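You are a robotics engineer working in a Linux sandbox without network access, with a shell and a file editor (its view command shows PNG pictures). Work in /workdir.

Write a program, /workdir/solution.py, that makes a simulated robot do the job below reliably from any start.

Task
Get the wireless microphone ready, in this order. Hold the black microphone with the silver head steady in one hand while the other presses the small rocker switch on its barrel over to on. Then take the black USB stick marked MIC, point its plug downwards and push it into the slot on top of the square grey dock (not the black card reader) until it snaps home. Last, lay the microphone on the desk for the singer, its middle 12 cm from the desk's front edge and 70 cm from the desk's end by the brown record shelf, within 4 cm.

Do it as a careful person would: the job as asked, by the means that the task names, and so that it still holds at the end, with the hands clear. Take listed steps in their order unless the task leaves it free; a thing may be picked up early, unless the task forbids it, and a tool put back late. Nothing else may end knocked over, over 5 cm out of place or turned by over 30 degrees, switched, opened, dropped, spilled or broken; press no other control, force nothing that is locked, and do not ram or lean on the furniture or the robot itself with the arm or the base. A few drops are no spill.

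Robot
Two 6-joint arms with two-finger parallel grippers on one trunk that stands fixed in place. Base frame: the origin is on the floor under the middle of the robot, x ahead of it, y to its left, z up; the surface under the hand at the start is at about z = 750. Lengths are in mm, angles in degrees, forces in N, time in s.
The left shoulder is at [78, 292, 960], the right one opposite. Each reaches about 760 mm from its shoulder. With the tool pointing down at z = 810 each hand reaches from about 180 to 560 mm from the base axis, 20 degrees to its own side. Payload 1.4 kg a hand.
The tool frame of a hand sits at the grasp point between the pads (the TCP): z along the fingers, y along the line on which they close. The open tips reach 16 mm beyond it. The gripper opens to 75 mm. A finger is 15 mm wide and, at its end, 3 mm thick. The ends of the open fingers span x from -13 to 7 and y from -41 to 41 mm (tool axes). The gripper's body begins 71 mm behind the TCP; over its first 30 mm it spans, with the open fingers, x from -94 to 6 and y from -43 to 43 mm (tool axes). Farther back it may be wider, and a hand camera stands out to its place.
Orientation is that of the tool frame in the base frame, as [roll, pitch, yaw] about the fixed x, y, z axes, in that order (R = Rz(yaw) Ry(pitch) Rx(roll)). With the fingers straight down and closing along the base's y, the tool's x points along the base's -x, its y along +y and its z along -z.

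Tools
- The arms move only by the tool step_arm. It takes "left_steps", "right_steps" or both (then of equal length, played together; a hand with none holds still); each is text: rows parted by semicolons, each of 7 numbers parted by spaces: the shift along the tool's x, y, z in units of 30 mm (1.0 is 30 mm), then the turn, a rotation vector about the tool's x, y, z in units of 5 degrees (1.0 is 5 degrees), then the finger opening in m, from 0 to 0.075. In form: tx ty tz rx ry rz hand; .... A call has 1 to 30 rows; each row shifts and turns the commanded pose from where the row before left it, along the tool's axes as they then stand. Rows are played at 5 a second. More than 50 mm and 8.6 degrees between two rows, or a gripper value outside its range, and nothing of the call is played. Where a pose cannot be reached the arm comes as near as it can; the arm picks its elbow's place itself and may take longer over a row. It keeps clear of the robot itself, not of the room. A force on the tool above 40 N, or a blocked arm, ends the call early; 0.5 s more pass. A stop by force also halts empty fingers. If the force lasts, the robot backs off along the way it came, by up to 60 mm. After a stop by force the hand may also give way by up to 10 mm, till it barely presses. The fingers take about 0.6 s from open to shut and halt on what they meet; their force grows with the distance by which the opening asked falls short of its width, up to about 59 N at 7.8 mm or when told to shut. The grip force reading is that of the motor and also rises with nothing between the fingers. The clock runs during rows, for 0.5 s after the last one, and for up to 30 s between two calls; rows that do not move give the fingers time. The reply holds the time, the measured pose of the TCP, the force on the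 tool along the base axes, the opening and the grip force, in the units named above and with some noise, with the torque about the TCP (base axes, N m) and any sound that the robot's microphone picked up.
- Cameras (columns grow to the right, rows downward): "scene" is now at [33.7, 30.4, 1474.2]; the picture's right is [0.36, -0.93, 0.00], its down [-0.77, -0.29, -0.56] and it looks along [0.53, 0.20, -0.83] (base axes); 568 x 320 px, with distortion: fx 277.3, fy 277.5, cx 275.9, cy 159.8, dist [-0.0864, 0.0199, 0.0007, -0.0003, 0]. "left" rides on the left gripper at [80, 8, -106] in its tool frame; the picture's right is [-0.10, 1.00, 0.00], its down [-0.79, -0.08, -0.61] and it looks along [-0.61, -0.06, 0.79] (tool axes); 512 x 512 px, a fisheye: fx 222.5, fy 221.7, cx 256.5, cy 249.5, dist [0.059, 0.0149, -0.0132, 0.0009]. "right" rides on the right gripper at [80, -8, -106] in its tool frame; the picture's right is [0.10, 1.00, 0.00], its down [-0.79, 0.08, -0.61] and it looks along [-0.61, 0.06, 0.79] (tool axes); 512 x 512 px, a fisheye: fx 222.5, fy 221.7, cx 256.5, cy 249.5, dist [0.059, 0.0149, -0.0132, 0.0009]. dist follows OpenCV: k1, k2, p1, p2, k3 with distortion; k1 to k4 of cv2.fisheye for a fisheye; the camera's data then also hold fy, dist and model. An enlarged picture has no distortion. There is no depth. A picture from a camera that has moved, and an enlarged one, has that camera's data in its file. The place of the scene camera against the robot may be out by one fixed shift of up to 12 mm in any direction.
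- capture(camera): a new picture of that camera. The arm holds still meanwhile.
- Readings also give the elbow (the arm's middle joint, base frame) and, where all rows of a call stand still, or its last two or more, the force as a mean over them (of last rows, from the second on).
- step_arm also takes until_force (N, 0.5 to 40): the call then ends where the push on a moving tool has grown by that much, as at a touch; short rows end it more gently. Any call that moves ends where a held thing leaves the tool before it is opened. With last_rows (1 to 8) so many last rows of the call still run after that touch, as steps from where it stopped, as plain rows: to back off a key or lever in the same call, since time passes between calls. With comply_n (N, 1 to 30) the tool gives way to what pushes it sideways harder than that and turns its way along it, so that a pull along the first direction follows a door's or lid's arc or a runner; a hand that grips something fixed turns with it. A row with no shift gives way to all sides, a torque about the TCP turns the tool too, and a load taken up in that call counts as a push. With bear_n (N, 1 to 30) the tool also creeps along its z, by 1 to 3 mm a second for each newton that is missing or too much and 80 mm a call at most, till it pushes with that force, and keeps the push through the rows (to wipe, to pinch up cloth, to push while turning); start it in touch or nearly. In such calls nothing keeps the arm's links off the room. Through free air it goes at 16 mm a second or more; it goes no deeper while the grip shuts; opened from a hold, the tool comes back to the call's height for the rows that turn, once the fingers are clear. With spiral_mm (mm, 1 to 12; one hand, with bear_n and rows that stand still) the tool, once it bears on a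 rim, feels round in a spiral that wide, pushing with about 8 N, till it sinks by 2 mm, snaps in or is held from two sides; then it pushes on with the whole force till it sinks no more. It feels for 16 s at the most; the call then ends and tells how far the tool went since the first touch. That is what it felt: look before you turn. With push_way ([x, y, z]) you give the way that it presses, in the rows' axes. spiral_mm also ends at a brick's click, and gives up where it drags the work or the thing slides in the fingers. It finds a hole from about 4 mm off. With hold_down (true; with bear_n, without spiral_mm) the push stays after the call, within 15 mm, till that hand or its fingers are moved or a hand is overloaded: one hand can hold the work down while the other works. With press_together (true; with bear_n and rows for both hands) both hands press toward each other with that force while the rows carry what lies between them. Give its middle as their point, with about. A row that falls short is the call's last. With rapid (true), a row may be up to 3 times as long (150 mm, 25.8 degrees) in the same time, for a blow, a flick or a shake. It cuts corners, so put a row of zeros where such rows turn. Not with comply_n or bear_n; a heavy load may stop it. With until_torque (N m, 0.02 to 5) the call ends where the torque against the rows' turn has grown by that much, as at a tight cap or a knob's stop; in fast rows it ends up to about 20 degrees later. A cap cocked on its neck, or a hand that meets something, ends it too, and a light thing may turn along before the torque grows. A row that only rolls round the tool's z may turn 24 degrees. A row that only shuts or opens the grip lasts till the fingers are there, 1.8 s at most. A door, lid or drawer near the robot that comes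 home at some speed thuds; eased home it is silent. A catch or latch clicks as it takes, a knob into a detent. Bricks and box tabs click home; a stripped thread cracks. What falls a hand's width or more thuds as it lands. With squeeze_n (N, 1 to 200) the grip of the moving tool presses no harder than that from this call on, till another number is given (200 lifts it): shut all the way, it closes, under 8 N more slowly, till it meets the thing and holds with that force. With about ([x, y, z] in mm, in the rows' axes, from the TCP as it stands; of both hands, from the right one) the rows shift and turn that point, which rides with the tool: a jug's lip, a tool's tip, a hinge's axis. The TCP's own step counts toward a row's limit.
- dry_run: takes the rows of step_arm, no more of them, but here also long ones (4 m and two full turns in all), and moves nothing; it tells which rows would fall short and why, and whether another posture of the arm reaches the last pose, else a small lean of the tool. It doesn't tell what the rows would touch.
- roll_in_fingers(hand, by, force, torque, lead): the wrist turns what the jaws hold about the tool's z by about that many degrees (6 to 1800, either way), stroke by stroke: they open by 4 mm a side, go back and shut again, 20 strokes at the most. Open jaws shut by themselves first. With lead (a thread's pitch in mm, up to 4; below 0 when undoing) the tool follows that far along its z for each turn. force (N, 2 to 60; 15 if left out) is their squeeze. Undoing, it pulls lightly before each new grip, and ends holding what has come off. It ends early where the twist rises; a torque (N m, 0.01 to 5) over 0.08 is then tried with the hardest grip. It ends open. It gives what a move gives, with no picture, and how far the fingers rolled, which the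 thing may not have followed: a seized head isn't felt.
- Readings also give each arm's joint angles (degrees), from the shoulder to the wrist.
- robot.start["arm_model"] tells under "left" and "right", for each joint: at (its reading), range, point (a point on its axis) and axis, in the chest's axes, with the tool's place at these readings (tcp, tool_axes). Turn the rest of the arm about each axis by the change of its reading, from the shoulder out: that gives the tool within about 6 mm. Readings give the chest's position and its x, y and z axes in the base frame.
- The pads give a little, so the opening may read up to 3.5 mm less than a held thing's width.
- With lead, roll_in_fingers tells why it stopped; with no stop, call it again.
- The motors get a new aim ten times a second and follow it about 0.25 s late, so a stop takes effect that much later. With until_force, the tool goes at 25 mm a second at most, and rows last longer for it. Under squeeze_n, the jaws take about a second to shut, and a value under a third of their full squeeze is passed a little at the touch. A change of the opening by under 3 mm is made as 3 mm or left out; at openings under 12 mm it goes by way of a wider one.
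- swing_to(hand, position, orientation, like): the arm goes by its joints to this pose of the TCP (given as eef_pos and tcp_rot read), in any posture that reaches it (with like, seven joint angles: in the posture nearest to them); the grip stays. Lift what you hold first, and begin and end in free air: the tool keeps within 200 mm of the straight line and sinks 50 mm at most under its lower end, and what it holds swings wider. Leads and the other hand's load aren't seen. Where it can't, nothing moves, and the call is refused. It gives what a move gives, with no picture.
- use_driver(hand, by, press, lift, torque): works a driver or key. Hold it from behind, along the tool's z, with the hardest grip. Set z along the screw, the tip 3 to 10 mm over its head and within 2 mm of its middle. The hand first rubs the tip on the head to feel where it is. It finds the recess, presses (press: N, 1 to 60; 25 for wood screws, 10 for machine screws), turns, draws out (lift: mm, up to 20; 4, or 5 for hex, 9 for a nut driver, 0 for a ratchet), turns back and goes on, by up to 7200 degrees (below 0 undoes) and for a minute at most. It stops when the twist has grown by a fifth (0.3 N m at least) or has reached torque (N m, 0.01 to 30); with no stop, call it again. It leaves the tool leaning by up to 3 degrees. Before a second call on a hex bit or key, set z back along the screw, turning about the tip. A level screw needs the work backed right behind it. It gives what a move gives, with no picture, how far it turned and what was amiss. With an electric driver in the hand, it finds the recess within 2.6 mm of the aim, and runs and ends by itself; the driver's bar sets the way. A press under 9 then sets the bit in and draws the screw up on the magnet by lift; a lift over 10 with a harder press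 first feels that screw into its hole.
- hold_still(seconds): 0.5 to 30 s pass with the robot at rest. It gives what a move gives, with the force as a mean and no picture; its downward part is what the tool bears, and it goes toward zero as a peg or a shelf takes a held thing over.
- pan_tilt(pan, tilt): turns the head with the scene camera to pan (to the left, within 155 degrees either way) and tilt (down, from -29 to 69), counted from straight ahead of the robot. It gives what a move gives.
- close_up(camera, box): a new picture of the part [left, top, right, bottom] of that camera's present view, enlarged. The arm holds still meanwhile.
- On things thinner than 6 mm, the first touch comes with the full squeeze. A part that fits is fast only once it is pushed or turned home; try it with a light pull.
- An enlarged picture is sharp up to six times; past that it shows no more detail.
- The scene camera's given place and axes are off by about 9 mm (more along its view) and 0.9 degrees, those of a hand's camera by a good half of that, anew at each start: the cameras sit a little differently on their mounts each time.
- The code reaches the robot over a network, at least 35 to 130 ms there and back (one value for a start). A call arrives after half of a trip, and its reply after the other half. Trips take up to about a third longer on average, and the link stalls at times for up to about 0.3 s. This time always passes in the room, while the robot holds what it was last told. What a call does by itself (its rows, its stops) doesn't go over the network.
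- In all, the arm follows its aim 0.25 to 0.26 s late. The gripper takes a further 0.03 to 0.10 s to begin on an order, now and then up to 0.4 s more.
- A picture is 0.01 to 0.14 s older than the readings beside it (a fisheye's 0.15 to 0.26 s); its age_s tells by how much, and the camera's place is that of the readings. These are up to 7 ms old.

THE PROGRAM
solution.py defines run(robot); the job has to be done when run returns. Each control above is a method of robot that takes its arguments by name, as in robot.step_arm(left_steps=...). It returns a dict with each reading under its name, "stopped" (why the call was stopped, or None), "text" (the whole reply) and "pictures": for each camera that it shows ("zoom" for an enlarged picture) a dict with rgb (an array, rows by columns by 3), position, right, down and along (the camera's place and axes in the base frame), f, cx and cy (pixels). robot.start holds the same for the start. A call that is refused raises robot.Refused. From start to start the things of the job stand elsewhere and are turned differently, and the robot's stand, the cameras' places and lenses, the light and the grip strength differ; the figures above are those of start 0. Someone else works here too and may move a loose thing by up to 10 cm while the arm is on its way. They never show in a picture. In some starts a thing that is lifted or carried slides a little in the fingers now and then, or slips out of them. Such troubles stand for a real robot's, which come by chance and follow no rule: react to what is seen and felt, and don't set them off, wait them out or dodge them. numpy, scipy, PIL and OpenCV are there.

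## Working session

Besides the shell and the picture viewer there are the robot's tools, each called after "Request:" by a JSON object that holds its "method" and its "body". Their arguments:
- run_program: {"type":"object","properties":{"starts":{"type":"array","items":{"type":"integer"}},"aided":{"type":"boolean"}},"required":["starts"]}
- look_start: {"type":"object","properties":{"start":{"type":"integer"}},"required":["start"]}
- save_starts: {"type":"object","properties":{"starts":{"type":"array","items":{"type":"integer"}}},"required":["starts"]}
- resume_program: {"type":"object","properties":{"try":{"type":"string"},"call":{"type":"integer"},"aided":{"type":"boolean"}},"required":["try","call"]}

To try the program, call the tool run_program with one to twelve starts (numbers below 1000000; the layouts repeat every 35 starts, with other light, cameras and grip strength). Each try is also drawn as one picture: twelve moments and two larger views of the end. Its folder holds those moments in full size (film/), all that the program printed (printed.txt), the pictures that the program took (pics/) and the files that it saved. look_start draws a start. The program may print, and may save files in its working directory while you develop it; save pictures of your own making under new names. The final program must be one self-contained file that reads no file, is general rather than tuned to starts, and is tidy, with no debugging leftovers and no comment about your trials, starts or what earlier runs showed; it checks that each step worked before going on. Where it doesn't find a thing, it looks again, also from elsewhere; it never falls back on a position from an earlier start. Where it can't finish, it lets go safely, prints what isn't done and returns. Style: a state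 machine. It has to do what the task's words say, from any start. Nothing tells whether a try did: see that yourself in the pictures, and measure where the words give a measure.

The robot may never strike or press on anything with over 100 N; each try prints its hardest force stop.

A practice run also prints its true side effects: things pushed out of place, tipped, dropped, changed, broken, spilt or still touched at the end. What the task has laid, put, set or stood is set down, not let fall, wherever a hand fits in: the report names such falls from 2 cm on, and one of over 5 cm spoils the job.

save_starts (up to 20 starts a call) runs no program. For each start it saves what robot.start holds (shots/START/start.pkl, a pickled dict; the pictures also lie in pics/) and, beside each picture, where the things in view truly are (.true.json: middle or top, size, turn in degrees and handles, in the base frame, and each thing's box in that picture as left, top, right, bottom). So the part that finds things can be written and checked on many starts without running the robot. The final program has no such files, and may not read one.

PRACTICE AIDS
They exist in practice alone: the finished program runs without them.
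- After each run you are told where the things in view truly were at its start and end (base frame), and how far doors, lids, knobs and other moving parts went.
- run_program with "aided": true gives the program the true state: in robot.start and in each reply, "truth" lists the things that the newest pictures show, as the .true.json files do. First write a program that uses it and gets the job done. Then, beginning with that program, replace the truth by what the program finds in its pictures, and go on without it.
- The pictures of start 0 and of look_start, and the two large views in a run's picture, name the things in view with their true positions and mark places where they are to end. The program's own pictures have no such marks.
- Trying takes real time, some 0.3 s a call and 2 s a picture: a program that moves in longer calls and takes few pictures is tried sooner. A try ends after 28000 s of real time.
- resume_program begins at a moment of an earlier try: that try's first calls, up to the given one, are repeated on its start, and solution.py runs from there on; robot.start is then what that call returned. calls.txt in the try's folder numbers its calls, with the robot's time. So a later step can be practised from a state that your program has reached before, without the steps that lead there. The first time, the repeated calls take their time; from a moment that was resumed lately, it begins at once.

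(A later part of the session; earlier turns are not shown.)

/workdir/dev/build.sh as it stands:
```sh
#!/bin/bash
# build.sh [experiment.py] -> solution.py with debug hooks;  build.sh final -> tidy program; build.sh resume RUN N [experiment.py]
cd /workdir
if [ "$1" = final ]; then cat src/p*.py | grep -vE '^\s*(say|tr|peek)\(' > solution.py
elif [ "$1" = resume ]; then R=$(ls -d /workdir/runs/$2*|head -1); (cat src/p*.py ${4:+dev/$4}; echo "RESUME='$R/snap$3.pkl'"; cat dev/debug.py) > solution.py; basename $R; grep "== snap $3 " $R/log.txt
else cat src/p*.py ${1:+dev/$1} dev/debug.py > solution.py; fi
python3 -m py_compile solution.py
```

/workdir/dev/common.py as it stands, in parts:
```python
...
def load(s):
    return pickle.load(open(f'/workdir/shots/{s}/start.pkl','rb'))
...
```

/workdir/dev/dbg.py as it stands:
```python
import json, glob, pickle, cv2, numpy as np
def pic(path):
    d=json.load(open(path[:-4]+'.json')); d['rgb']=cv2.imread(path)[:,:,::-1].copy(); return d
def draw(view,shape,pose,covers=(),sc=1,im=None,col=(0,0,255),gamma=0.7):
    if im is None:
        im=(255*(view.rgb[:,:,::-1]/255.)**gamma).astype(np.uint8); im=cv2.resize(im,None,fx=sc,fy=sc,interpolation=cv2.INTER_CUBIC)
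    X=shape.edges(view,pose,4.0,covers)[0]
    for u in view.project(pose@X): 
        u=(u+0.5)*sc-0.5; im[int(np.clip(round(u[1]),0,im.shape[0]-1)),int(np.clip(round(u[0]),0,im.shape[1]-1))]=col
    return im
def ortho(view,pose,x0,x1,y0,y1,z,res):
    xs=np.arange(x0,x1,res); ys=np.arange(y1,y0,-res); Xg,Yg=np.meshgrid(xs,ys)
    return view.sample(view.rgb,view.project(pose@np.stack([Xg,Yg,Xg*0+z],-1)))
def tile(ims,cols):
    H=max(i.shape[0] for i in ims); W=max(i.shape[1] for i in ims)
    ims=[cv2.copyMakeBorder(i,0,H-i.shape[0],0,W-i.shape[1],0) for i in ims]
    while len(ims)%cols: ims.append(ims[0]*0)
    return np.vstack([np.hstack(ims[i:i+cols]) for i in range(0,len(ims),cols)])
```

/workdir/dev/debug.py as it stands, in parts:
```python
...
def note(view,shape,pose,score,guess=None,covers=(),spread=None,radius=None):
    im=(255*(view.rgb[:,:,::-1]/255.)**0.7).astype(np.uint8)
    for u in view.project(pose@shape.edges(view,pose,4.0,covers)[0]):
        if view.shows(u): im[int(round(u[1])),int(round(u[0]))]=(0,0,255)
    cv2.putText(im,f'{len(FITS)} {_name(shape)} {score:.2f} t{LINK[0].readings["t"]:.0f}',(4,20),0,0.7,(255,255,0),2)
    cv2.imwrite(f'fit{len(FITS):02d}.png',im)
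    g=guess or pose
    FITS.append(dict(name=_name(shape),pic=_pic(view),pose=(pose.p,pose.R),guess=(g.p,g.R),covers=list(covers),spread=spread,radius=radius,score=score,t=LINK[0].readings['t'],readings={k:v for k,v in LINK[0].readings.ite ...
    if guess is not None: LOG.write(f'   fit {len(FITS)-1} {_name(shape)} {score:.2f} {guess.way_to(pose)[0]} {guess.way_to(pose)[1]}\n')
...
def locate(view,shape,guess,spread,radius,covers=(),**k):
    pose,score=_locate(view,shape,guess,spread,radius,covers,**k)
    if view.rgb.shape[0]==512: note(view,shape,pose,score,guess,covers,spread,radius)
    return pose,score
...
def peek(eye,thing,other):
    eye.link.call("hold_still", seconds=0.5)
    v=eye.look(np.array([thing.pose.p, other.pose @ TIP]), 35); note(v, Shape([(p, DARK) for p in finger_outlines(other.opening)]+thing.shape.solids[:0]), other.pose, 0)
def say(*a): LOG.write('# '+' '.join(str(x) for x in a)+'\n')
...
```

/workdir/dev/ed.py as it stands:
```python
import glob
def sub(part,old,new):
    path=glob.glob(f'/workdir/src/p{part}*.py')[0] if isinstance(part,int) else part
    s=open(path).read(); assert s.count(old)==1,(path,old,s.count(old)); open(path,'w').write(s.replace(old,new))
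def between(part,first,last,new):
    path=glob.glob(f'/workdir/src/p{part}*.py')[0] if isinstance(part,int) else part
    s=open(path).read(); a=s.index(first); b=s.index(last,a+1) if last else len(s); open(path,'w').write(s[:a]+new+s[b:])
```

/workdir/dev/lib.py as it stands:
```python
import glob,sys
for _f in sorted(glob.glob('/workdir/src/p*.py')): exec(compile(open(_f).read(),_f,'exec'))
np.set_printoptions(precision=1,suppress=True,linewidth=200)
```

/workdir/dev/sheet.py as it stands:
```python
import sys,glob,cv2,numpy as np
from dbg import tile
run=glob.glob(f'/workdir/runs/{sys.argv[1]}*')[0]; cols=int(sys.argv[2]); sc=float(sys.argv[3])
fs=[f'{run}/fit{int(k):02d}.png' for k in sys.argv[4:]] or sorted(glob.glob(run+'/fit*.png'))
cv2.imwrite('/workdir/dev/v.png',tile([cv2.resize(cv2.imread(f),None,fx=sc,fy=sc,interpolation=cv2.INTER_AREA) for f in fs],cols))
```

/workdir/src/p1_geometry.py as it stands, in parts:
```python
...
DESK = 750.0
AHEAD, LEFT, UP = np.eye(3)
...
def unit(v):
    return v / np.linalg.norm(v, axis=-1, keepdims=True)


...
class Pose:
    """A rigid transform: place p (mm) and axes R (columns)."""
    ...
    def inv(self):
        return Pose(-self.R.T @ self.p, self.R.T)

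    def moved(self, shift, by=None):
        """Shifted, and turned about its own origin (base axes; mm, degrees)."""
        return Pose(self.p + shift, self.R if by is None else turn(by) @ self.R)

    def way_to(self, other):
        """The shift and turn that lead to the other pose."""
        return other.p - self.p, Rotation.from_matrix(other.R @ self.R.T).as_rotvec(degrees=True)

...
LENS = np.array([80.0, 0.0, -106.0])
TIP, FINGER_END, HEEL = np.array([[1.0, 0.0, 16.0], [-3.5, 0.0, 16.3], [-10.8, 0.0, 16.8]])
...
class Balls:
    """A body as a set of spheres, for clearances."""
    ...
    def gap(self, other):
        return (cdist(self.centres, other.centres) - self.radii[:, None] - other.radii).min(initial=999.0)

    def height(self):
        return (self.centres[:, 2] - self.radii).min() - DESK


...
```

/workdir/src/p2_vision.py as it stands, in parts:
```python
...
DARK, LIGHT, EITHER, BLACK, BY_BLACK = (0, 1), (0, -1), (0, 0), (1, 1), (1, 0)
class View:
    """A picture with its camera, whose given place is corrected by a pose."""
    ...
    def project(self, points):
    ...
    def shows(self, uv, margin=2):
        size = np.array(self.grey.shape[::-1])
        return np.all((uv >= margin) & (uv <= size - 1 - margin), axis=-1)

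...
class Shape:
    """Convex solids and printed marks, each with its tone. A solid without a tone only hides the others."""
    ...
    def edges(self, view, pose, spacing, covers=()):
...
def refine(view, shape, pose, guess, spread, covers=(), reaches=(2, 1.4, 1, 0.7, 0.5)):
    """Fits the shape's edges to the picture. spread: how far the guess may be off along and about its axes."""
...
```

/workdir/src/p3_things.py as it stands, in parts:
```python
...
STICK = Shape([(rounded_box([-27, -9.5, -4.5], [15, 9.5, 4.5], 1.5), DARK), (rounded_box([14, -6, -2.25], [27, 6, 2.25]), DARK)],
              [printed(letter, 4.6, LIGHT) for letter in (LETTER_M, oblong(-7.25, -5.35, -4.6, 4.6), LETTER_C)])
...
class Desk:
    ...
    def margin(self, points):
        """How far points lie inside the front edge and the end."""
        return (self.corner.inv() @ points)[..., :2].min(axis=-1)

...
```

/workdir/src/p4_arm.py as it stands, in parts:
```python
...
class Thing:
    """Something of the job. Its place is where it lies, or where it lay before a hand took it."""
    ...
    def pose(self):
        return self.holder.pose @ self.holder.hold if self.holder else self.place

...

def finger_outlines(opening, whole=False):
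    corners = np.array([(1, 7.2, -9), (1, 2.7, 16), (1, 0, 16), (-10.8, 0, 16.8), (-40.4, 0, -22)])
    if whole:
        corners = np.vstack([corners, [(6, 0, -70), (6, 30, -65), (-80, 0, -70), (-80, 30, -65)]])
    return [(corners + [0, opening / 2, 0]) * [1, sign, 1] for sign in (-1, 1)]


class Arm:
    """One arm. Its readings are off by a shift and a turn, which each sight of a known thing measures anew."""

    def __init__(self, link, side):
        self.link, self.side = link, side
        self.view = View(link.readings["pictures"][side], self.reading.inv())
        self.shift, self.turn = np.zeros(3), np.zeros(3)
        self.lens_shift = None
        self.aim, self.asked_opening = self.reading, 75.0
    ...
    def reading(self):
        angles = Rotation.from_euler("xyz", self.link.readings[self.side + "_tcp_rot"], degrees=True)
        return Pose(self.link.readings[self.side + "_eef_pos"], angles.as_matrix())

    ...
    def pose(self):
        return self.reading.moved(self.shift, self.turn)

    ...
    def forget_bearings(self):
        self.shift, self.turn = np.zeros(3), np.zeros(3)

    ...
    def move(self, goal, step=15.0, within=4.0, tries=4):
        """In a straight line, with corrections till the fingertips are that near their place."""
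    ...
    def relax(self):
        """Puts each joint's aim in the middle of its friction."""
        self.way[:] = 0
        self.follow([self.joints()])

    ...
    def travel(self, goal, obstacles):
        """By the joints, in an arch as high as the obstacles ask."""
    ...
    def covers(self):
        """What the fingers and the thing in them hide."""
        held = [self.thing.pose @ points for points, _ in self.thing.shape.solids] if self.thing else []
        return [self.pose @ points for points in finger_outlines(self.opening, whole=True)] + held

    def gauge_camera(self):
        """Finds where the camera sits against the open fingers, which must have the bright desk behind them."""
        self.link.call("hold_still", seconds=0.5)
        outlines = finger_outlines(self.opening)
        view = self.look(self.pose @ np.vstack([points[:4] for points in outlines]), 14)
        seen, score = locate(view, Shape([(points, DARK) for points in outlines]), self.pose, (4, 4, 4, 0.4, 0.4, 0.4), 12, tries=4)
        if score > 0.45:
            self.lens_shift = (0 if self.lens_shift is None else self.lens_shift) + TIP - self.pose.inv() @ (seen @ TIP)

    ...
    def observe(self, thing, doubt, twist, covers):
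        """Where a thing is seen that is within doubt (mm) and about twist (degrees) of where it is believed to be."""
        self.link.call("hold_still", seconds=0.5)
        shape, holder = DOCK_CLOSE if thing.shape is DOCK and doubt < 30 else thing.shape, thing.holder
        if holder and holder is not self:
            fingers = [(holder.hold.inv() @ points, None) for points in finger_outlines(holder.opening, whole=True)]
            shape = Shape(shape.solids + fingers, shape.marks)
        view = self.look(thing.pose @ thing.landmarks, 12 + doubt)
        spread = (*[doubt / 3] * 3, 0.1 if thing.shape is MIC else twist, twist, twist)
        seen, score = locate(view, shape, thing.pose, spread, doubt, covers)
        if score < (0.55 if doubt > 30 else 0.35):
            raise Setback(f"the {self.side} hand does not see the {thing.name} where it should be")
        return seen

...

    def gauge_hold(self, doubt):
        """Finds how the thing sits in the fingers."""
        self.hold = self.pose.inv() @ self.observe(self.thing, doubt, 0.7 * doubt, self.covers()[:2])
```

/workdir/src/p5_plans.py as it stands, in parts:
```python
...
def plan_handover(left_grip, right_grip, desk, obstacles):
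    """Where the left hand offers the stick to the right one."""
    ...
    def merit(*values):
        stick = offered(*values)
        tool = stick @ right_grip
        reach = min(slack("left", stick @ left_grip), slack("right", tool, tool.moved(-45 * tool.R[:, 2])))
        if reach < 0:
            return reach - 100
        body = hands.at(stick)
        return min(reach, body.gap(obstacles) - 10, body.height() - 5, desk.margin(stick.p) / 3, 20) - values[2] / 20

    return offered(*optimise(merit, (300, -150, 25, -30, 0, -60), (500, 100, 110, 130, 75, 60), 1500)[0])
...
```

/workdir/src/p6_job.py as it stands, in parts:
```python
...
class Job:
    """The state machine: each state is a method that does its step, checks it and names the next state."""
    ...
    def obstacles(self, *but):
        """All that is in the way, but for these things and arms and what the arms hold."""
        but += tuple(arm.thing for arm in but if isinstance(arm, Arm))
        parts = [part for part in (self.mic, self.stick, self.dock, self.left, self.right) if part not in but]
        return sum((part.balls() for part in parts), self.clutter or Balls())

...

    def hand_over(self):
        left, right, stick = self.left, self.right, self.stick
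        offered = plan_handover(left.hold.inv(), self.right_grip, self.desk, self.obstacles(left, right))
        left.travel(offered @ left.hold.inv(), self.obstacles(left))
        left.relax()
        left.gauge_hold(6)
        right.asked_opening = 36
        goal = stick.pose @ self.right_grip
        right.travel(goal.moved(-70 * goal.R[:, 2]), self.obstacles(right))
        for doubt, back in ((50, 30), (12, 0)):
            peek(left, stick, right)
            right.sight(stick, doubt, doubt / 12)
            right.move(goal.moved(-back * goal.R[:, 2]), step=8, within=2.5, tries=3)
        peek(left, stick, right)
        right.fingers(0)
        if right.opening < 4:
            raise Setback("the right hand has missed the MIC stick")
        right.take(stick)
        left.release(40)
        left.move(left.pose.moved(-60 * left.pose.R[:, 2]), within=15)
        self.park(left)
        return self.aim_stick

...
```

```bash
cd /workdir && awk '/== snap 9 /,/== snap 12 /' runs/039_start3/log.txt | cut -c1-220 | head -70; cd dev && python3 sheet.py 039 3 0.8 28 29 30 31 32 33
```

```text
== snap 9 take_stick call 110 t 173.1
# insertion 20.0 180 30 room 9.02439986665579
111 188.1 l n24  [416.8, -23.8, 852.3] [179.5, 4.4, 135.6] F[-6.3, 6.4, -0.4] o40.5/0.0 
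   fit 26 stick 0.93 [  0.3 -18.7  -8.2] [-1.3 -2.4  0.3]
114 192.2 l n6  [409.0, -37.2, 794.5] [178.9, 5.6, 135.7] F[1.3, 0.3, 0.6] o40.5/0.1 
115 193.4 l n3  [409.8, -39.3, 795.4] [178.8, 6.2, 136.1] F[-0.3, 2.1, -1.7] o40.5/0.0 
   fit 27 stick 0.93 [-0.9 -0.4 -5.1] [-0.7 -0.2  0.2]
118 196.5 l n4  [409.1, -39.6, 780.4] [179.0, 6.9, 135.9] F[4.6, -4.8, -0.7] o40.5/0.1 
119 199.2 l n10  [410.9, -42.6, 768.2] [179.0, 7.9, 135.8] F[1.4, -0.7, 7.3] o40.5/0.0 
120 200.4 l n3  [411.7, -42.0, 769.9] [179.0, 7.8, 135.9] F[-3.3, 3.6, 0.3] o40.5/0.0 
121 201.4 l n2  [411.4, -42.2, 771.1] [179.0, 7.8, 135.9] F[-0.6, 0.7, -0.9] o40.5/0.0 
122 202.4 l n2  [410.6, -41.8, 771.7] [179.0, 7.6, 135.8] F[3.3, -2.8, -1.2] o40.5/0.1 
123 203.4 l n2  [409.5, -41.0, 770.2] [179.0, 7.4, 135.8] F[5.8, -4.7, 0.4] o40.5/0.1 
# touched [ 8.4 32.8 -3.9] [ 1.   2.3 -0.6] [ 0.4 -0.8  0.3]
124 205.2 l n5  [408.7, -40.4, 770.2] [178.9, 7.4, 135.8] F[2.3, -1.8, -0.1] o17.7/52.5 
   T receiver [410, -15, 780] yaw -136.0 tilt 90
125 207.1 l n6  [409.7, -40.8, 796.2] [178.9, 7.2, 135.8] F[6.0, -4.8, -0.9] o17.7/51.6 
== snap 10 hand_over call 125 t 207.1
   T receiver [397, -84, 813] yaw -25.0 tilt 36
126 212.7 l n22  [396.2, -76.3, 815.4] [-175.9, -52.0, -118.2] F[-1.3, 0.8, 1.0] o17.7/52.4 
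127 213.9 l n3  [396.2, -76.3, 815.9] [-175.8, -51.9, -118.4] F[-1.3, -0.7, 0.4] o17.7/52.5 
   fit 28 stick 0.98 [-0.4 -3.6 -1.3] [ 2.5 -1.6 -0.3]
130 221.7 r n27  [360.1, -135.8, 840.3] [-179.8, 65.1, -116.2] F[1.1, -1.5, 2.8] o36.1/0.0 
   fit 30 stick 0.82 [-21.8 -20.   18.2] [-1.9  0.6 -0.2]
135 226.6 r n5  [355.1, -122.1, 849.0] [-178.4, 64.1, -114.4] F[-0.5, -0.2, -3.0] o36.1/0.0 
   fit 32 stick 0.57 [-2.5  0.5  3. ] [-0.  0.  0.]
140 231.3 r n6  [362.6, -98.6, 834.6] [-179.7, 63.2, -115.8] F[-2.1, -2.5, 1.8] o36.1/0.2 
141 232.5 r n3  [363.9, -97.6, 837.6] [-178.8, 63.4, -115.2] F[0.1, -0.9, -3.2] o36.1/0.1 
144 235.6 r n5  [365.8, -96.3, 839.5] [-177.3, 63.8, -114.0] F[-0.4, -1.0, -1.5] o0.0/40.1 
!! hand_over: the right hand has missed the MIC stick
== snap 11 recover call 144 t 235.6
145 237.4 r n6  [353.3, -121.5, 887.4] [-176.3, 63.8, -113.1] F[-0.8, 2.1, -2.6] o0.0/40.0 
146 242.9 r n24  [230.3, -498.9, 1027.2] [179.4, -0.3, -179.9] F[-4.4, 4.4, -4.2] o0.0/40.8 
147 244.5 l n5  [398.0, -73.6, 822.2] [-176.5, -51.6, -117.5] F[1.2, 0.1, -2.5] o17.7/52.0 
   T receiver [410, -13, 766] yaw -135.0 tilt 90
148 249.6 l n22  [409.6, -38.8, 780.6] [179.0, 7.3, 135.9] F[0.9, -0.9, -0.8] o17.7/52.1 
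149 250.8 l n3  [409.6, -38.6, 778.5] [178.9, 7.2, 136.0] F[-4.2, 4.7, 1.1] o17.7/52.2 
   T receiver [410, -14, 755] yaw -135.0 tilt 90
150 252.4 l n5  [409.7, -39.4, 769.6] [178.9, 7.5, 136.2] F[0.5, 1.1, 1.2] o17.7/52.3 
151 254.0 l n5  [410.2, -38.9, 770.3] [179.0, 7.5, 136.2] F[1.1, -0.7, -0.2] o17.7/52.2 
152 255.7 l n5  [410.1, -38.9, 770.3] [178.9, 7.5, 136.1] F[-1.7, 2.4, -0.2] o21.9/0.0 
153 257.5 l n5  [410.1, -39.1, 770.4] [178.9, 7.5, 136.0] F[1.1, 0.1, -0.5] o39.8/0.0 
154 259.5 l n7  [410.9, -37.8, 836.9] [178.9, 7.2, 136.1] F[-0.1, 0.5, -1.4] o39.8/0.0 
155 264.9 l n24  [251.4, 471.5, 1031.4] [179.7, 0.3, 179.9] F[3.8, 2.0, 2.6] o39.8/0.0 
== snap 12 survey call 155 t 264.9
```

View /workdir/dev/v.png

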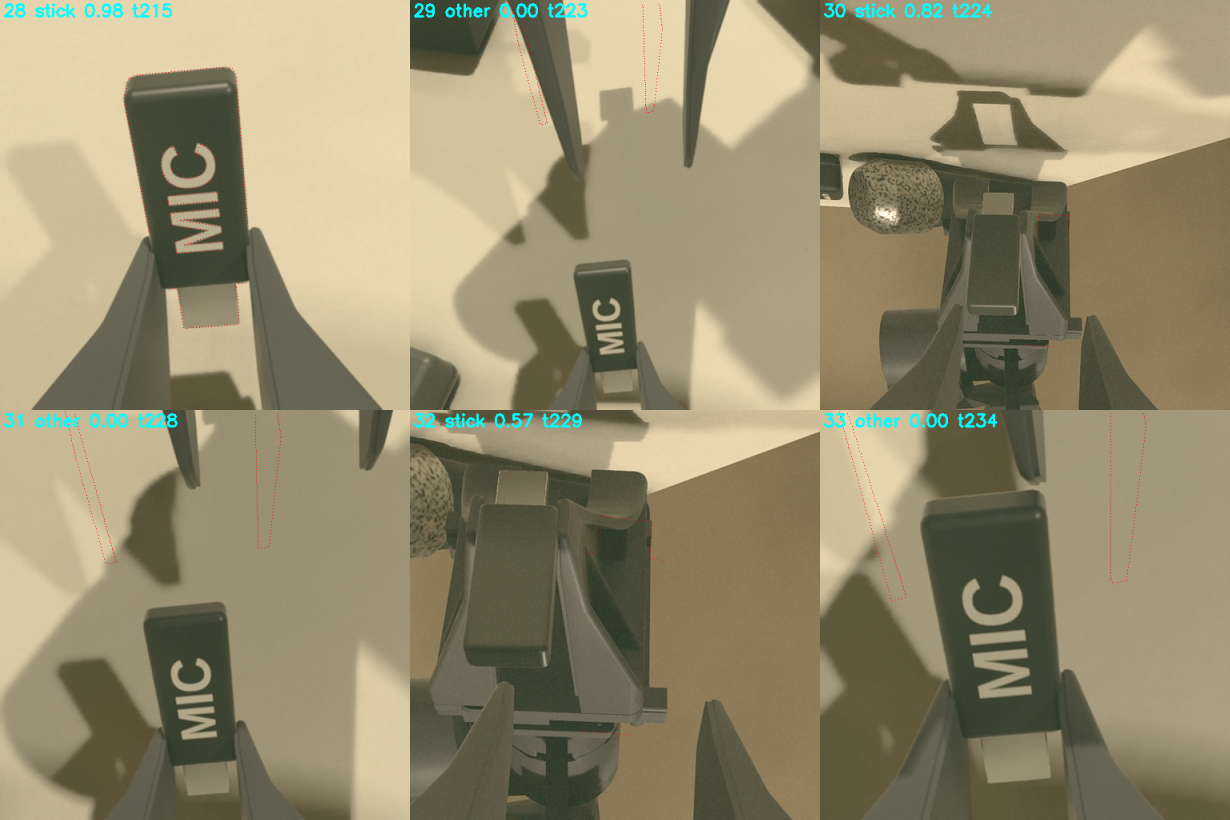

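```bash
cd /workdir/dev && cat > /tmp/ed1.py <<'EOF'
from ed import *
between(4,'def finger_outlines','class Arm:','''FINGER_POINT = np.array([(1, 7.2, -9), (1, 2.7, 16), (1, 0, 16), (-10.8, 0, 16.8), (-40.4, 0, -22), (1, 0, -9)])
FINGER_ROOT = np.array([(1, 7.2, -8), (1, 0, -8), (-40, 0, -21), (6, 0, -70), (6, 30, -65), (-80, 0, -70), (-80, 30, -65)])
FINGER = np.vstack([FINGER_POINT, FINGER_ROOT])


def pair(corners, opening):
    """A part of a finger, on both fingers."""
    return [(corners + [0, opening / 2, 0]) * [1, sign, 1] for sign in (-1, 1)]


''')
sub(4,"finger_outlines(self.opening, whole=True)] + held","pair(FINGER, self.opening)] + held")
sub(4,"outlines = finger_outlines(self.opening)","outlines = pair(FINGER_POINT, self.opening)")
sub(4,"finger_outlines(holder.opening, whole=True)","pair(FINGER, holder.opening)")
sub(4,'''    def gauge_hold(self, doubt):''','''    def guide(self, other, doubt):
        """Gives the other arm its bearings from a look at its fingers."""
        solids = [(points, tone) for part, tone in ((FINGER_POINT, DARK), (FINGER_ROOT, None)) for points in pair(part, other.opening)]
        fingers = Thing(other.side + " hand", Shape(solids), None)
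        fingers.place = other.pose
        other.shift, other.turn = other.reading.way_to(self.observe(fingers, doubt, doubt / 12, self.covers()))

    def gauge_hold(self, doubt):''')
between(6,'    def hand_over(self):','        right.fingers(0)\n        if right.opening < 4','''    def hand_over(self):
        """The left hand's camera, which has the desk behind both, guides the right hand onto the stick."""
        left, right, stick = self.left, self.right, self.stick
        offered = plan_handover(left.hold.inv(), self.right_grip, self.desk, self.obstacles(left, right))
        left.forget_bearings()
        left.travel(offered @ left.hold.inv(), self.obstacles(left))
        left.relax()
        left.gauge_hold(6)
        right.asked_opening = 40
        goal = stick.pose @ self.right_grip
        right.travel(goal.moved(-70 * goal.R[:, 2]), self.obstacles(right))
        for doubt, back in ((40, 32), (12, 6), (6, 0)):
            left.guide(right, doubt)
            peek(right, stick, right)
            right.move(goal.moved(-back * goal.R[:, 2]), step=8, within=2.5, tries=3)
        peek(left, stick, right)
''')
sub(5,'''        return min(reach, body.gap(obstacles) - 10, body.height() - 5, desk.margin(stick.p) / 3, 20) - values[2] / 20
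''','''        lens, tips = stick @ left_grip @ LENS, tool @ (TIP - np.outer([0, 35, 70], UP))
        behind = lens + (tips - lens) * ((lens[2] - DESK) / np.maximum(lens[2] - tips[:, 2], 1))[:, None]
        backdrop = min(Balls(behind, np.full(3, 30.0)).gap(obstacles), desk.margin(behind).min() - 30, 10)
        return min(reach, body.gap(obstacles) - 10, body.height() - 5, desk.margin(stick.p) / 3, 20) + backdrop / 6 - values[2] / 20
''')
sub('/workdir/dev/debug.py',"Shape([(p, DARK) for p in finger_outlines(other.opening)]+thing.shape.solids[:0]), other.pose, 0)","*((thing.shape,thing.pose) if eye is other else (Shape([(p, DARK) for p in pair(FINGER_POINT,other.opening)]), other.pose)), 0)")
EOF
PYTHONPATH=. python3 /tmp/ed1.py && cat > e13.py <<'EOF'
_aim=Job.aim_stick
def aim_stick(self):
    self.right.gauge_hold(10); say('hold', self.right_grip.way_to(self.right.hold.inv())); return None
Job.aim_stick=aim_stick
def recover(self): return None
Job.recover=recover
EOF
./build.sh resume 039 10 e13.py
```

```text
039_start3
== snap 10 hand_over call 125 t 207.1
```

Request:
{"method": "resume_program", "body": {"try": "039_start3", "call": 125, "aided": true}}

```text
start 3: the program ran to its end; ended at 245 s after 26 calls; force stops 0; side effects: receiver is still touched; picture: runs/040_start3/film.png
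truly, at the start (base frame, mm): wireless microphone middle [522.0, 101.0, 772.0], turned -135.0 degrees; usb dock middle [522.0, -137.0, 764.0], turned -49.0 degrees; microphone receiver middle [410.0, -14.0, 754.0], turned -135.0 degrees; pitch wheel middle [382.0, -403.0, 790.0], turned to -0.0 degrees (shut -40.0, open 40.0); modulation wheel middle [361.0, -425.0, 790.0], turned to -0.0 degrees (shut 0.0, open 80.0); volume slider middle [338.0, -447.0, 813.0], slid to 22.0 (shut 0.0, open 44.0); reader cord middle [560.0, -50.0, 754.0]; usb stick middle [545.0, -240.0, 754.0], turned -65.0 degrees; octave down button middle [425.0, -445.0, 807.0], slid to -0.0 (shut 0.0, open 2.0); first octave c key middle [322.0, -477.0, 799.0], turned to -0.0 degrees (shut 0.0, open 3.0)
truly, at the end (base frame, mm): wireless microphone middle [529.0, 103.0, 772.0], turned -138.0 degrees; usb dock middle [522.0, -137.0, 764.0], turned -49.0 degrees; microphone receiver middle [406.0, -51.0, 811.0], turned -26.0 degrees; reader cord middle [560.0, -50.0, 754.0]; card reader middle [623.0, 14.0, 763.0], turned -135.0 degrees; usb stick middle [545.0, -240.0, 754.0], turned -65.0 degrees; usb stick middle [585.0, -259.0, 754.0], turned -57.0 degrees; usb stick middle [582.0, -306.0, 754.0], turned -35.0 degrees; usb stick middle [561.0, -351.0, 754.0], turned -73.0 degrees; pitch wheel middle [382.0, -403.0, 790.0], turned to -0.0 degrees (shut -40.0, open 40.0); modulation wheel middle [361.0, -425.0, 790.0], turned to -0.0 degrees (shut 0.0, open 80.0); memory card middle [776.0, -11.0, 751.0], turned -125.0 degrees; octave down button middle [425.0, -445.0, 807.0], slid to -0.0 (shut 0.0, open 2.0); volume slider middle [338.0, -447.0, 813.0], slid to 22.0 (shut 0.0,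 open 44.0); octave up button middle [405.0, -466.0, 807.0], slid to -0.0 (shut 0.0, open 2.0); first octave c key middle [322.0, -477.0, 799.0], turned to -0.0 degrees (shut 0.0, open 3.0)
truly, parts that move: pitch wheel turns from -40 (shut) to 40 (open) degrees: -0 at the start, -0 to -0 on the way, -0 at the end; modulation wheel turns from 0 (shut) to 80 (open) degrees: -0 at the start, -0 to -0 on the way, -0 at the end; volume slider slides from 0 (shut) to 44 (open) mm: 22 at the start, 22 to 22 on the way, 22 at the end; octave down button slides from 0 (shut) to 2 (open) mm: -0 at the start, -0 to -0 on the way, -0 at the end; first octave c key turns from 0 (shut) to 3 (open) degrees: -0 at the start, -0 to -0 on the way, -0 at the end; first octave f key turns from 0 (shut) to 3 (open) degrees: -0 at the start, -0 to -0 on the way, -0 at the end; first octave g key turns from 0 (shut) to 3 (open) degrees: -0 at the start, -0 to -0 on the way, -0 at the end; first octave e key turns from 0 (shut) to 3 (open) degrees: -0 at the start, -0 to -0 on the way, -0 at the end
hand_over: the right hand has missed the MIC stick
done: switch the microphone on
NOT done: plug the MIC stick into the dock
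NOT done: lay the microphone at the singer's place
```

```bash
cd /workdir && cat runs/040_start3/log.txt | cut -c1-200; cd dev && python3 sheet.py 040 4 0.7
```

```text
== snap 0 hand_over call 125 t 207.1
   T receiver [405, -52, 812] yaw -26.0 tilt 35
126 213.2 l n21  [404.2, -42.8, 811.9] [-179.8, -52.3, -115.8] F[-0.3, -0.4, 1.3] o17.7/52.1 
127 214.5 l n3  [403.4, -42.3, 811.7] [-180.0, -52.3, -115.7] F[-2.1, 1.3, 0.4] o17.7/52.1 
   fit 0 stick 0.97 [-0.6 -3.3 -1.6] [ 2.6 -1.6 -0.4]
130 222.3 r n27  [358.0, -133.9, 840.5] [179.5, 65.3, -116.7] F[0.6, 0.1, 2.9] o40.0/0.2 
   fit 1 other 1.00 [-7.8 -3.2  3.6] [-0.1 -0.1 -0.1]
135 228.2 r n8  [381.6, -100.2, 821.9] [179.6, 65.3, -116.2] F[-1.4, -2.1, 1.0] o40.0/0.0 
136 229.5 r n3  [384.0, -98.8, 825.5] [-179.4, 65.8, -115.3] F[0.0, -0.5, -3.3] o40.0/0.1 
   fit 3 other 0.61 [ 0.5  1.  -0.1] [-0.1 -0.1 -0.3]
141 234.6 r n6  [390.7, -79.1, 811.6] [179.6, 65.5, -115.9] F[-1.6, -1.4, 1.7] o40.0/0.0 
142 235.8 r n3  [394.6, -77.9, 816.5] [-178.6, 66.0, -114.1] F[-0.6, 0.0, -3.0] o40.0/0.1 
143 237.0 r n3  [394.8, -77.6, 814.9] [-178.8, 65.8, -114.8] F[0.3, -0.1, 1.4] o40.0/0.0 
   fit 5 other 0.49 [ 0.4  0.4 -0.1] [-0. -0. -0.]
148 241.4 r n3  [394.8, -73.6, 810.7] [-179.9, 65.6, -115.5] F[-2.4, -1.7, 2.2] o40.0/0.1 
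151 244.7 r n5  [395.5, -73.3, 811.0] [-179.9, 65.7, -115.4] F[-1.5, -1.0, 2.0] o0.0/40.0 
!! hand_over: the right hand has missed the MIC stick
== snap 1 recover call 151 t 244.7
```

View /workdir/dev/v.png

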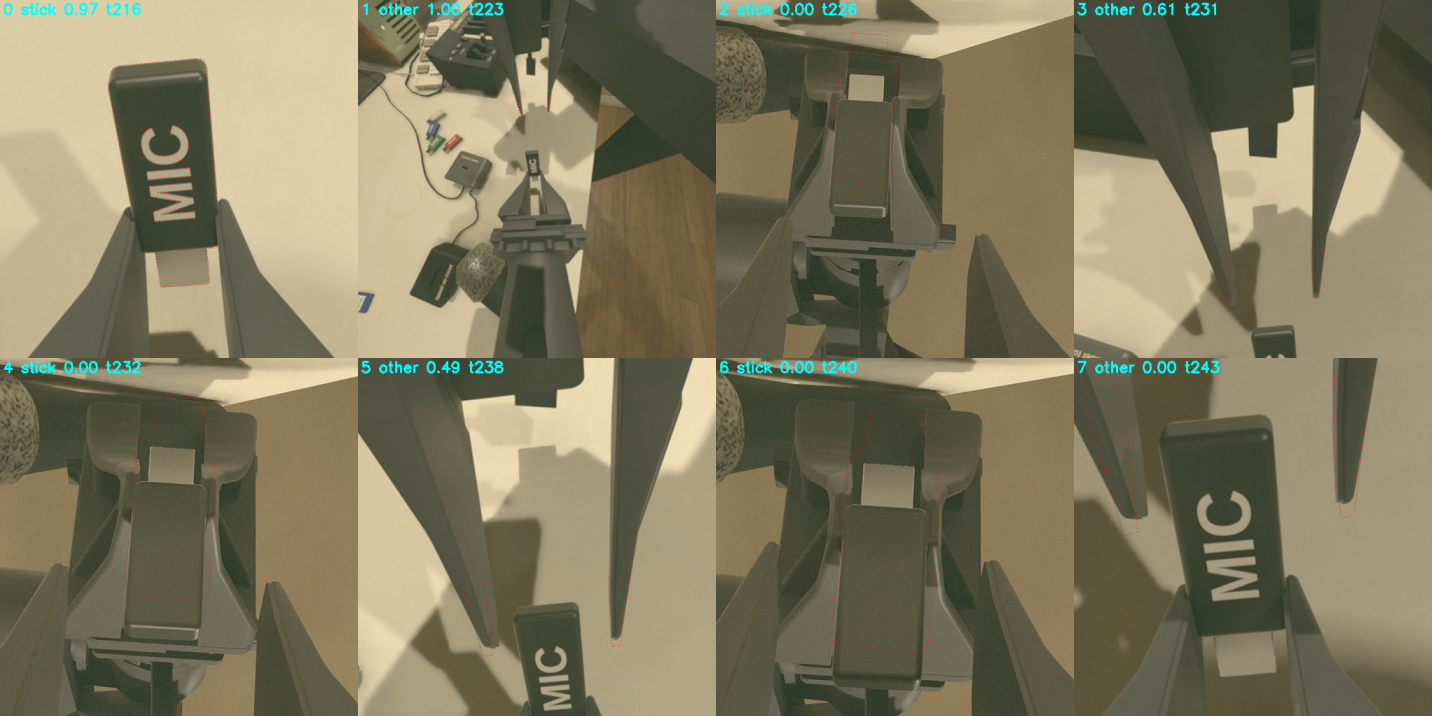

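```bash
cd /workdir/dev && cat dbg.py | head -40; cat > t17.py <<'EOF'
from lib import *
from dbg import tile
import pickle
F=pickle.load(open('/workdir/runs/040_start3/fits.pkl','rb'))
P=lambda t:Pose(*t)
S=Shape([(STICK.solids[0][0],EITHER),(STICK.solids[1][0],EITHER)])
ims=[]
def draw(v,shape,pose,col=(0,0,255),im=None):
    im=(255*(v.rgb[:,:,::-1]/255.)**0.6).astype(np.uint8) if im is None else im
    for u in v.project(pose@shape.edges(v,pose,3.0)[0]):
        if v.shows(u): im[int(round(u[1])),int(round(u[0]))]=col
    return im
for a,b in((3,4),(5,6)):
    vl,vr=View(F[a]['pic']),View(F[b]['pic']); stick=P(F[b]['pose']); hand=P(F[a]['pose'])
    ray=unit(hand@TIP-vl.eye)
    res=[]
    for d in range(-20,21,2):
        g=stick.moved(-d*ray); p,s=refine(vr,S,g,g,(1,1,1,1,1,1)); res.append((s,d,p))
    print([(d,round(s,2)) for s,d,_ in res])
    s,d,p=max(res,key=lambda r:r[0]); p,s=refine(vr,S,p,p,(5,5,5,4,4,4)); print(d,s,stick.way_to(p),'ray',ray, np.linalg.norm(hand@TIP-vl.eye))
    ims.append(draw(vr,S,p))
    true=stick@p.inv()@hand
    ims.append(draw(vl,Shape([(q,DARK) for q in pair(FINGER_POINT,40)]),true))
cv2.imwrite('v.png',tile(ims,2))
EOF
python3 t17.py
```

```text
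import json, glob, pickle, cv2, numpy as np
def pic(path):
    d=json.load(open(path[:-4]+'.json')); d['rgb']=cv2.imread(path)[:,:,::-1].copy(); return d
def draw(view,shape,pose,covers=(),sc=1,im=None,col=(0,0,255),gamma=0.7):
    if im is None:
        im=(255*(view.rgb[:,:,::-1]/255.)**gamma).astype(np.uint8); im=cv2.resize(im,None,fx=sc,fy=sc,interpolation=cv2.INTER_CUBIC)
    X=shape.edges(view,pose,4.0,covers)[0]
    for u in view.project(pose@X): 
        u=(u+0.5)*sc-0.5; im[int(np.clip(round(u[1]),0,im.shape[0]-1)),int(np.clip(round(u[0]),0,im.shape[1]-1))]=col
    return im
def ortho(view,pose,x0,x1,y0,y1,z,res):
    xs=np.arange(x0,x1,res); ys=np.arange(y1,y0,-res); Xg,Yg=np.meshgrid(xs,ys)
    return view.sample(view.rgb,view.project(pose@np.stack([Xg,Yg,Xg*0+z],-1)))
def tile(ims,cols):
    H=max(i.shape[0] for i in ims); W=max(i.shape[1] for i in ims)
    ims=[cv2.copyMakeBorder(i,0,H-i.shape[0],0,W-i.shape[1],0) for i in ims]
    while len(ims)%cols: ims.append(ims[0]*0)
    return np.vstack([np.hstack(ims[i:i+cols]) for i in range(0,len(ims),cols)])
[(-20, 0.35), (-18, 0.41), (-16, 0.41), (-14, 0.33), (-12, 0.53), (-10, 0.57), (-8, 0.56), (-6, 0.47), (-4, 0.5), (-2, 0.55), (0, 0.52), (2, 0.46), (4, 0.47), (6, 0.48), (8, 0.57), (10, 0.59), (12, 0.65), (14, 0.92), (16, 0.92), (18, 0.79), (20, 0.69)]
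14 0.8884420710070142 (array([ 4.6,  9.2, 13. ]), array([-4.1,  1.3, -0.5])) ray [-0.2 -0.6 -0.8] 141.17819805568018
[(-20, 0.4), (-18, 0.33), (-16, 0.39), (-14, 0.38), (-12, 0.35), (-10, 0.47), (-8, 0.52), (-6, 0.51), (-4, 0.46), (-2, 0.46), (0, 0.48), (2, 0.49), (4, 0.51), (6, 0.56), (8, 0.55), (10, 0.58), (12, 0.78), (14, 0.74), (16, 0.62), (18, 0.61), (20, 0.62)]
12 0.8327920837538997 (array([ 4.8, 10.2, 11.9]), array([-2. , -0.3,  0.3])) ray [-0.1 -0.5 -0.9] 136.99059216607557
```

View /workdir/dev/v.png

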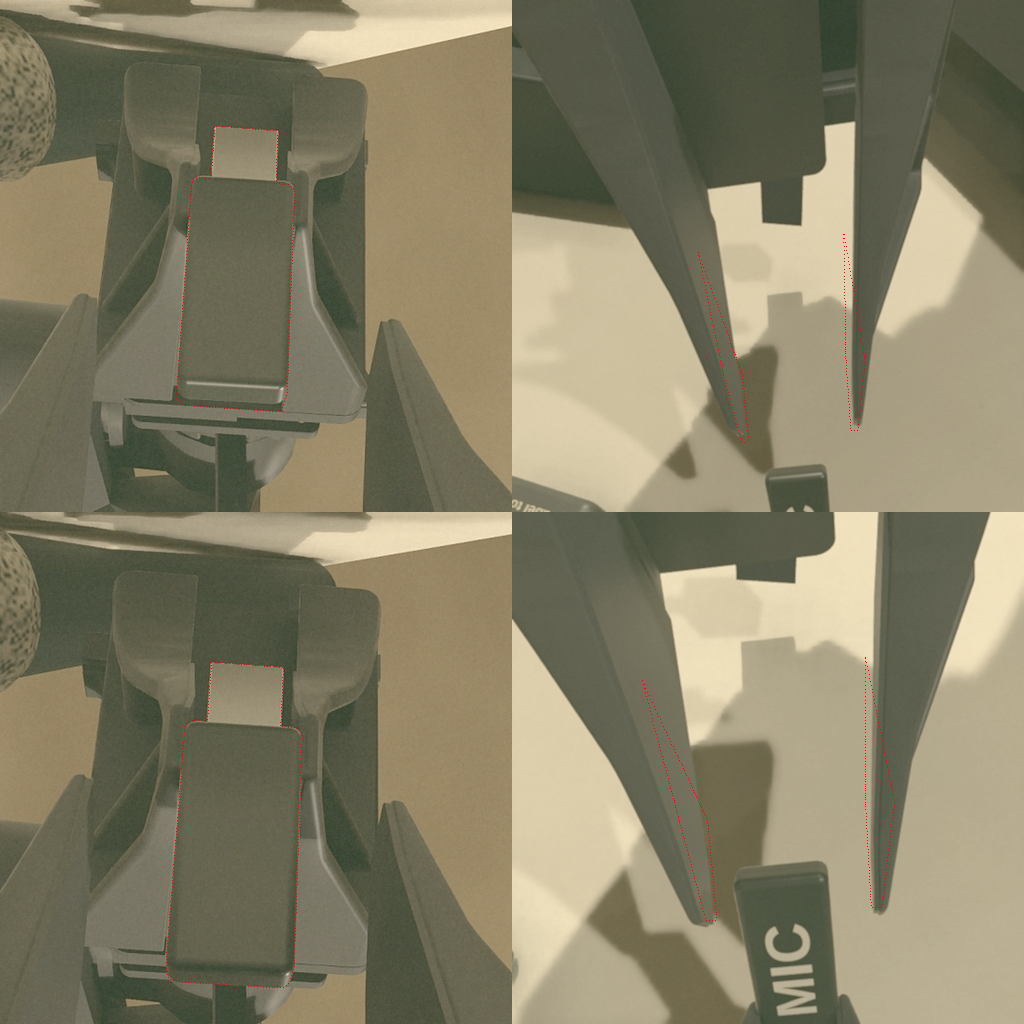

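```bash
cd /workdir/dev && cat > t18.py <<'EOF'
from lib import *
from dbg import tile
import pickle
F=pickle.load(open('/workdir/runs/040_start3/fits.pkl','rb'))
P=lambda t:Pose(*t)
ims=[]
def draw(v,shape,pose,col=(0,0,255),im=None):
    im=(255*(v.rgb[:,:,::-1]/255.)**0.6).astype(np.uint8) if im is None else im
    for u in v.project(pose@shape.edges(v,pose,3.0)[0]):
        if v.shows(u): im[int(round(u[1])),int(round(u[0]))]=col
    return im
for t1,t2 in((2.7,7.2),(2.7,5),(2,6)):
  FP=np.vstack([FINGER_POINT,[(-10.8,t1,16.8),(-30.4,t2,-9)]])
  S=Shape([(q,t) for part,t in((FP,DARK),(FINGER_ROOT,None)) for q in pair(part,40)])
  for a in(1,3,5):
    v=View(F[a]['pic']); hand=P(F[a]['pose'])
    p,s=locate(v,S,hand,(15,15,15,2,2,2),25); ray=unit(hand@TIP-v.eye)
    print(t1,t2,a,round(s,2),hand.way_to(p),'depth',round((p@TIP-hand@TIP)@ray,1))
    if t2==7.2: ims.append(draw(v,S,p))
cv2.imwrite('v.png',tile(ims,3))
EOF
python3 t18.py
```

```text
2.7 7.2 1 1.0 (array([-2.7, -4.6, -4.8]), array([ 0.1,  0.2, -0. ])) depth 7.1
2.7 7.2 3 0.75 (array([-3.3, -5.5, -0.9]), array([-0.2,  0.8,  0.3])) depth 4.7
2.7 7.2 5 0.73 (array([-4. , -6.9, -0.1]), array([-1.3,  1.5,  0.3])) depth 4.2
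2.7 5 1 1.0 (array([-2.3, -3.6, -4.2]), array([ 0.1,  0.2, -0.1])) depth 5.9
2.7 5 3 0.74 (array([-1.2, -2. ,  0.2]), array([ 0.1,  0.1, -1.1])) depth 1.3
2.7 5 5 0.59 (array([-1.7, -2.7,  9.3]), array([-1.4, -1.9, -1.1])) depth -6.6
2 6 1 1.0 (array([-0.9, -1. ,  3.1]), array([-0. , -0. , -0.1])) depth -0.8
2 6 3 0.76 (array([-2. , -2.9, -1.5]), array([-0.1,  0.4, -0.5])) depth 3.4
2 6 5 0.7 (array([-2.2, -3.8, -3. ]), array([-0.5, -0.5, -0.2])) depth 4.8
```

View /workdir/dev/v.png

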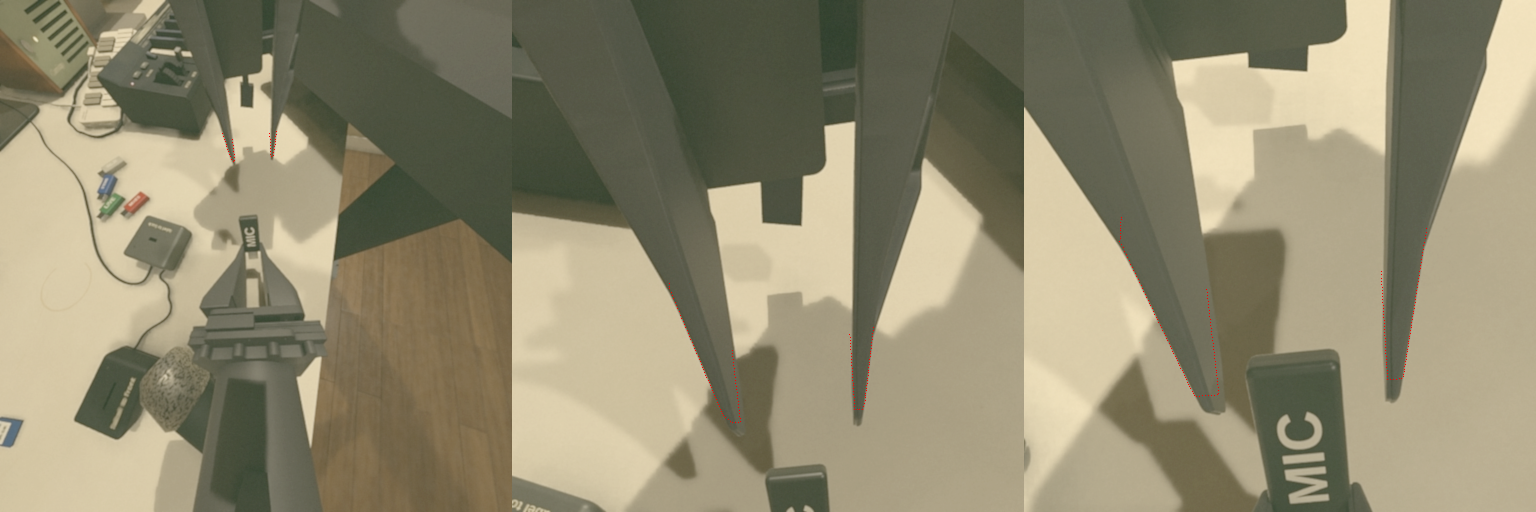

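```bash
cd /workdir/dev && cat > t19.py <<'EOF'
from lib import *
from dbg import tile
import pickle,time
F=pickle.load(open('/workdir/runs/039_start3/fits.pkl','rb'))
P=lambda t:Pose(*t)
ims=[]
def draw(v,shape,pose,col=(0,0,255),im=None):
    im=(255*(v.rgb[:,:,::-1]/255.)**0.6).astype(np.uint8) if im is None else im
    for u in v.project(pose@shape.edges(v,pose,2.0)[0]):
        if v.shows(u): cv2.circle(im,(int(round(u[0])),int(round(u[1]))),1,col,-1)
    return im
S=Shape([(q,EITHER) for q,_ in STICK.solids],STICK.marks)
for k,f in enumerate(F):
    if f['name']=='stick' and f['radius']==50 and len(f['covers'])==2 and f['readings']['left_opening']<20:
        v=View(f['pic']); g=P(f['guess']); t=time.time()
        p,s=locate(v,S,g,(13,13,13,3,3,3),40,f['covers']); print(k,round(f['score'],2),round(s,2),g.way_to(p),round(time.time()-t,1))
        ims.append(cv2.resize(draw(v,S,p),None,fx=.6,fy=.6,interpolation=cv2.INTER_AREA))
cv2.imwrite('v.png',tile(ims[:10],5))
EOF
python3 t19.py
```

```text
30 0.82 0.84 (array([  5.1, -16. ,  10.5]), array([-2.6, -0.1, -0.7])) 0.5
41 0.51 0.88 (array([  5.9, -15.1,  14.7]), array([-3.7, -2.2, -2.7])) 0.6
46 0.66 0.76 (array([  2.8, -26.6,   8.4]), array([-3. , -0.8, -1.1])) 0.5
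53 0.47 0.74 (array([-6.9,  3.5,  2.5]), array([ 0.1, -2.8, -1.7])) 0.5
58 0.65 0.73 (array([-15.4, -14. ,  18.2]), array([-2.6, -2.4, -1.2])) 0.5
66 0.54 0.7 (array([-14.3,  -1.7,  21. ]), array([-0.9, -1.9, -1. ])) 0.5
71 0.62 0.81 (array([  2.9, -18.3,  10. ]), array([-2.6, -3. , -1.5])) 0.5
79 0.64 0.69 (array([-7.3,  7.2,  2.1]), array([-0.7, -2. , -0.9])) 0.5
86 0.51 0.89 (array([  5.1, -15.5,   9.3]), array([-2.4, -2.9, -1.5])) 0.5
91 0.55 0.73 (array([-17.2,  -7.3,  18.1]), array([ 0.1, -2.4, -1.5])) 0.5
96 0.68 0.89 (array([  4.6, -16. ,   9.6]), array([-2.5, -2.7, -1.7])) 0.5
104 0.57 0.66 (array([-12.7,   0.7,  23. ]), array([ 0.1, -0.1, -0.1])) 0.5
```

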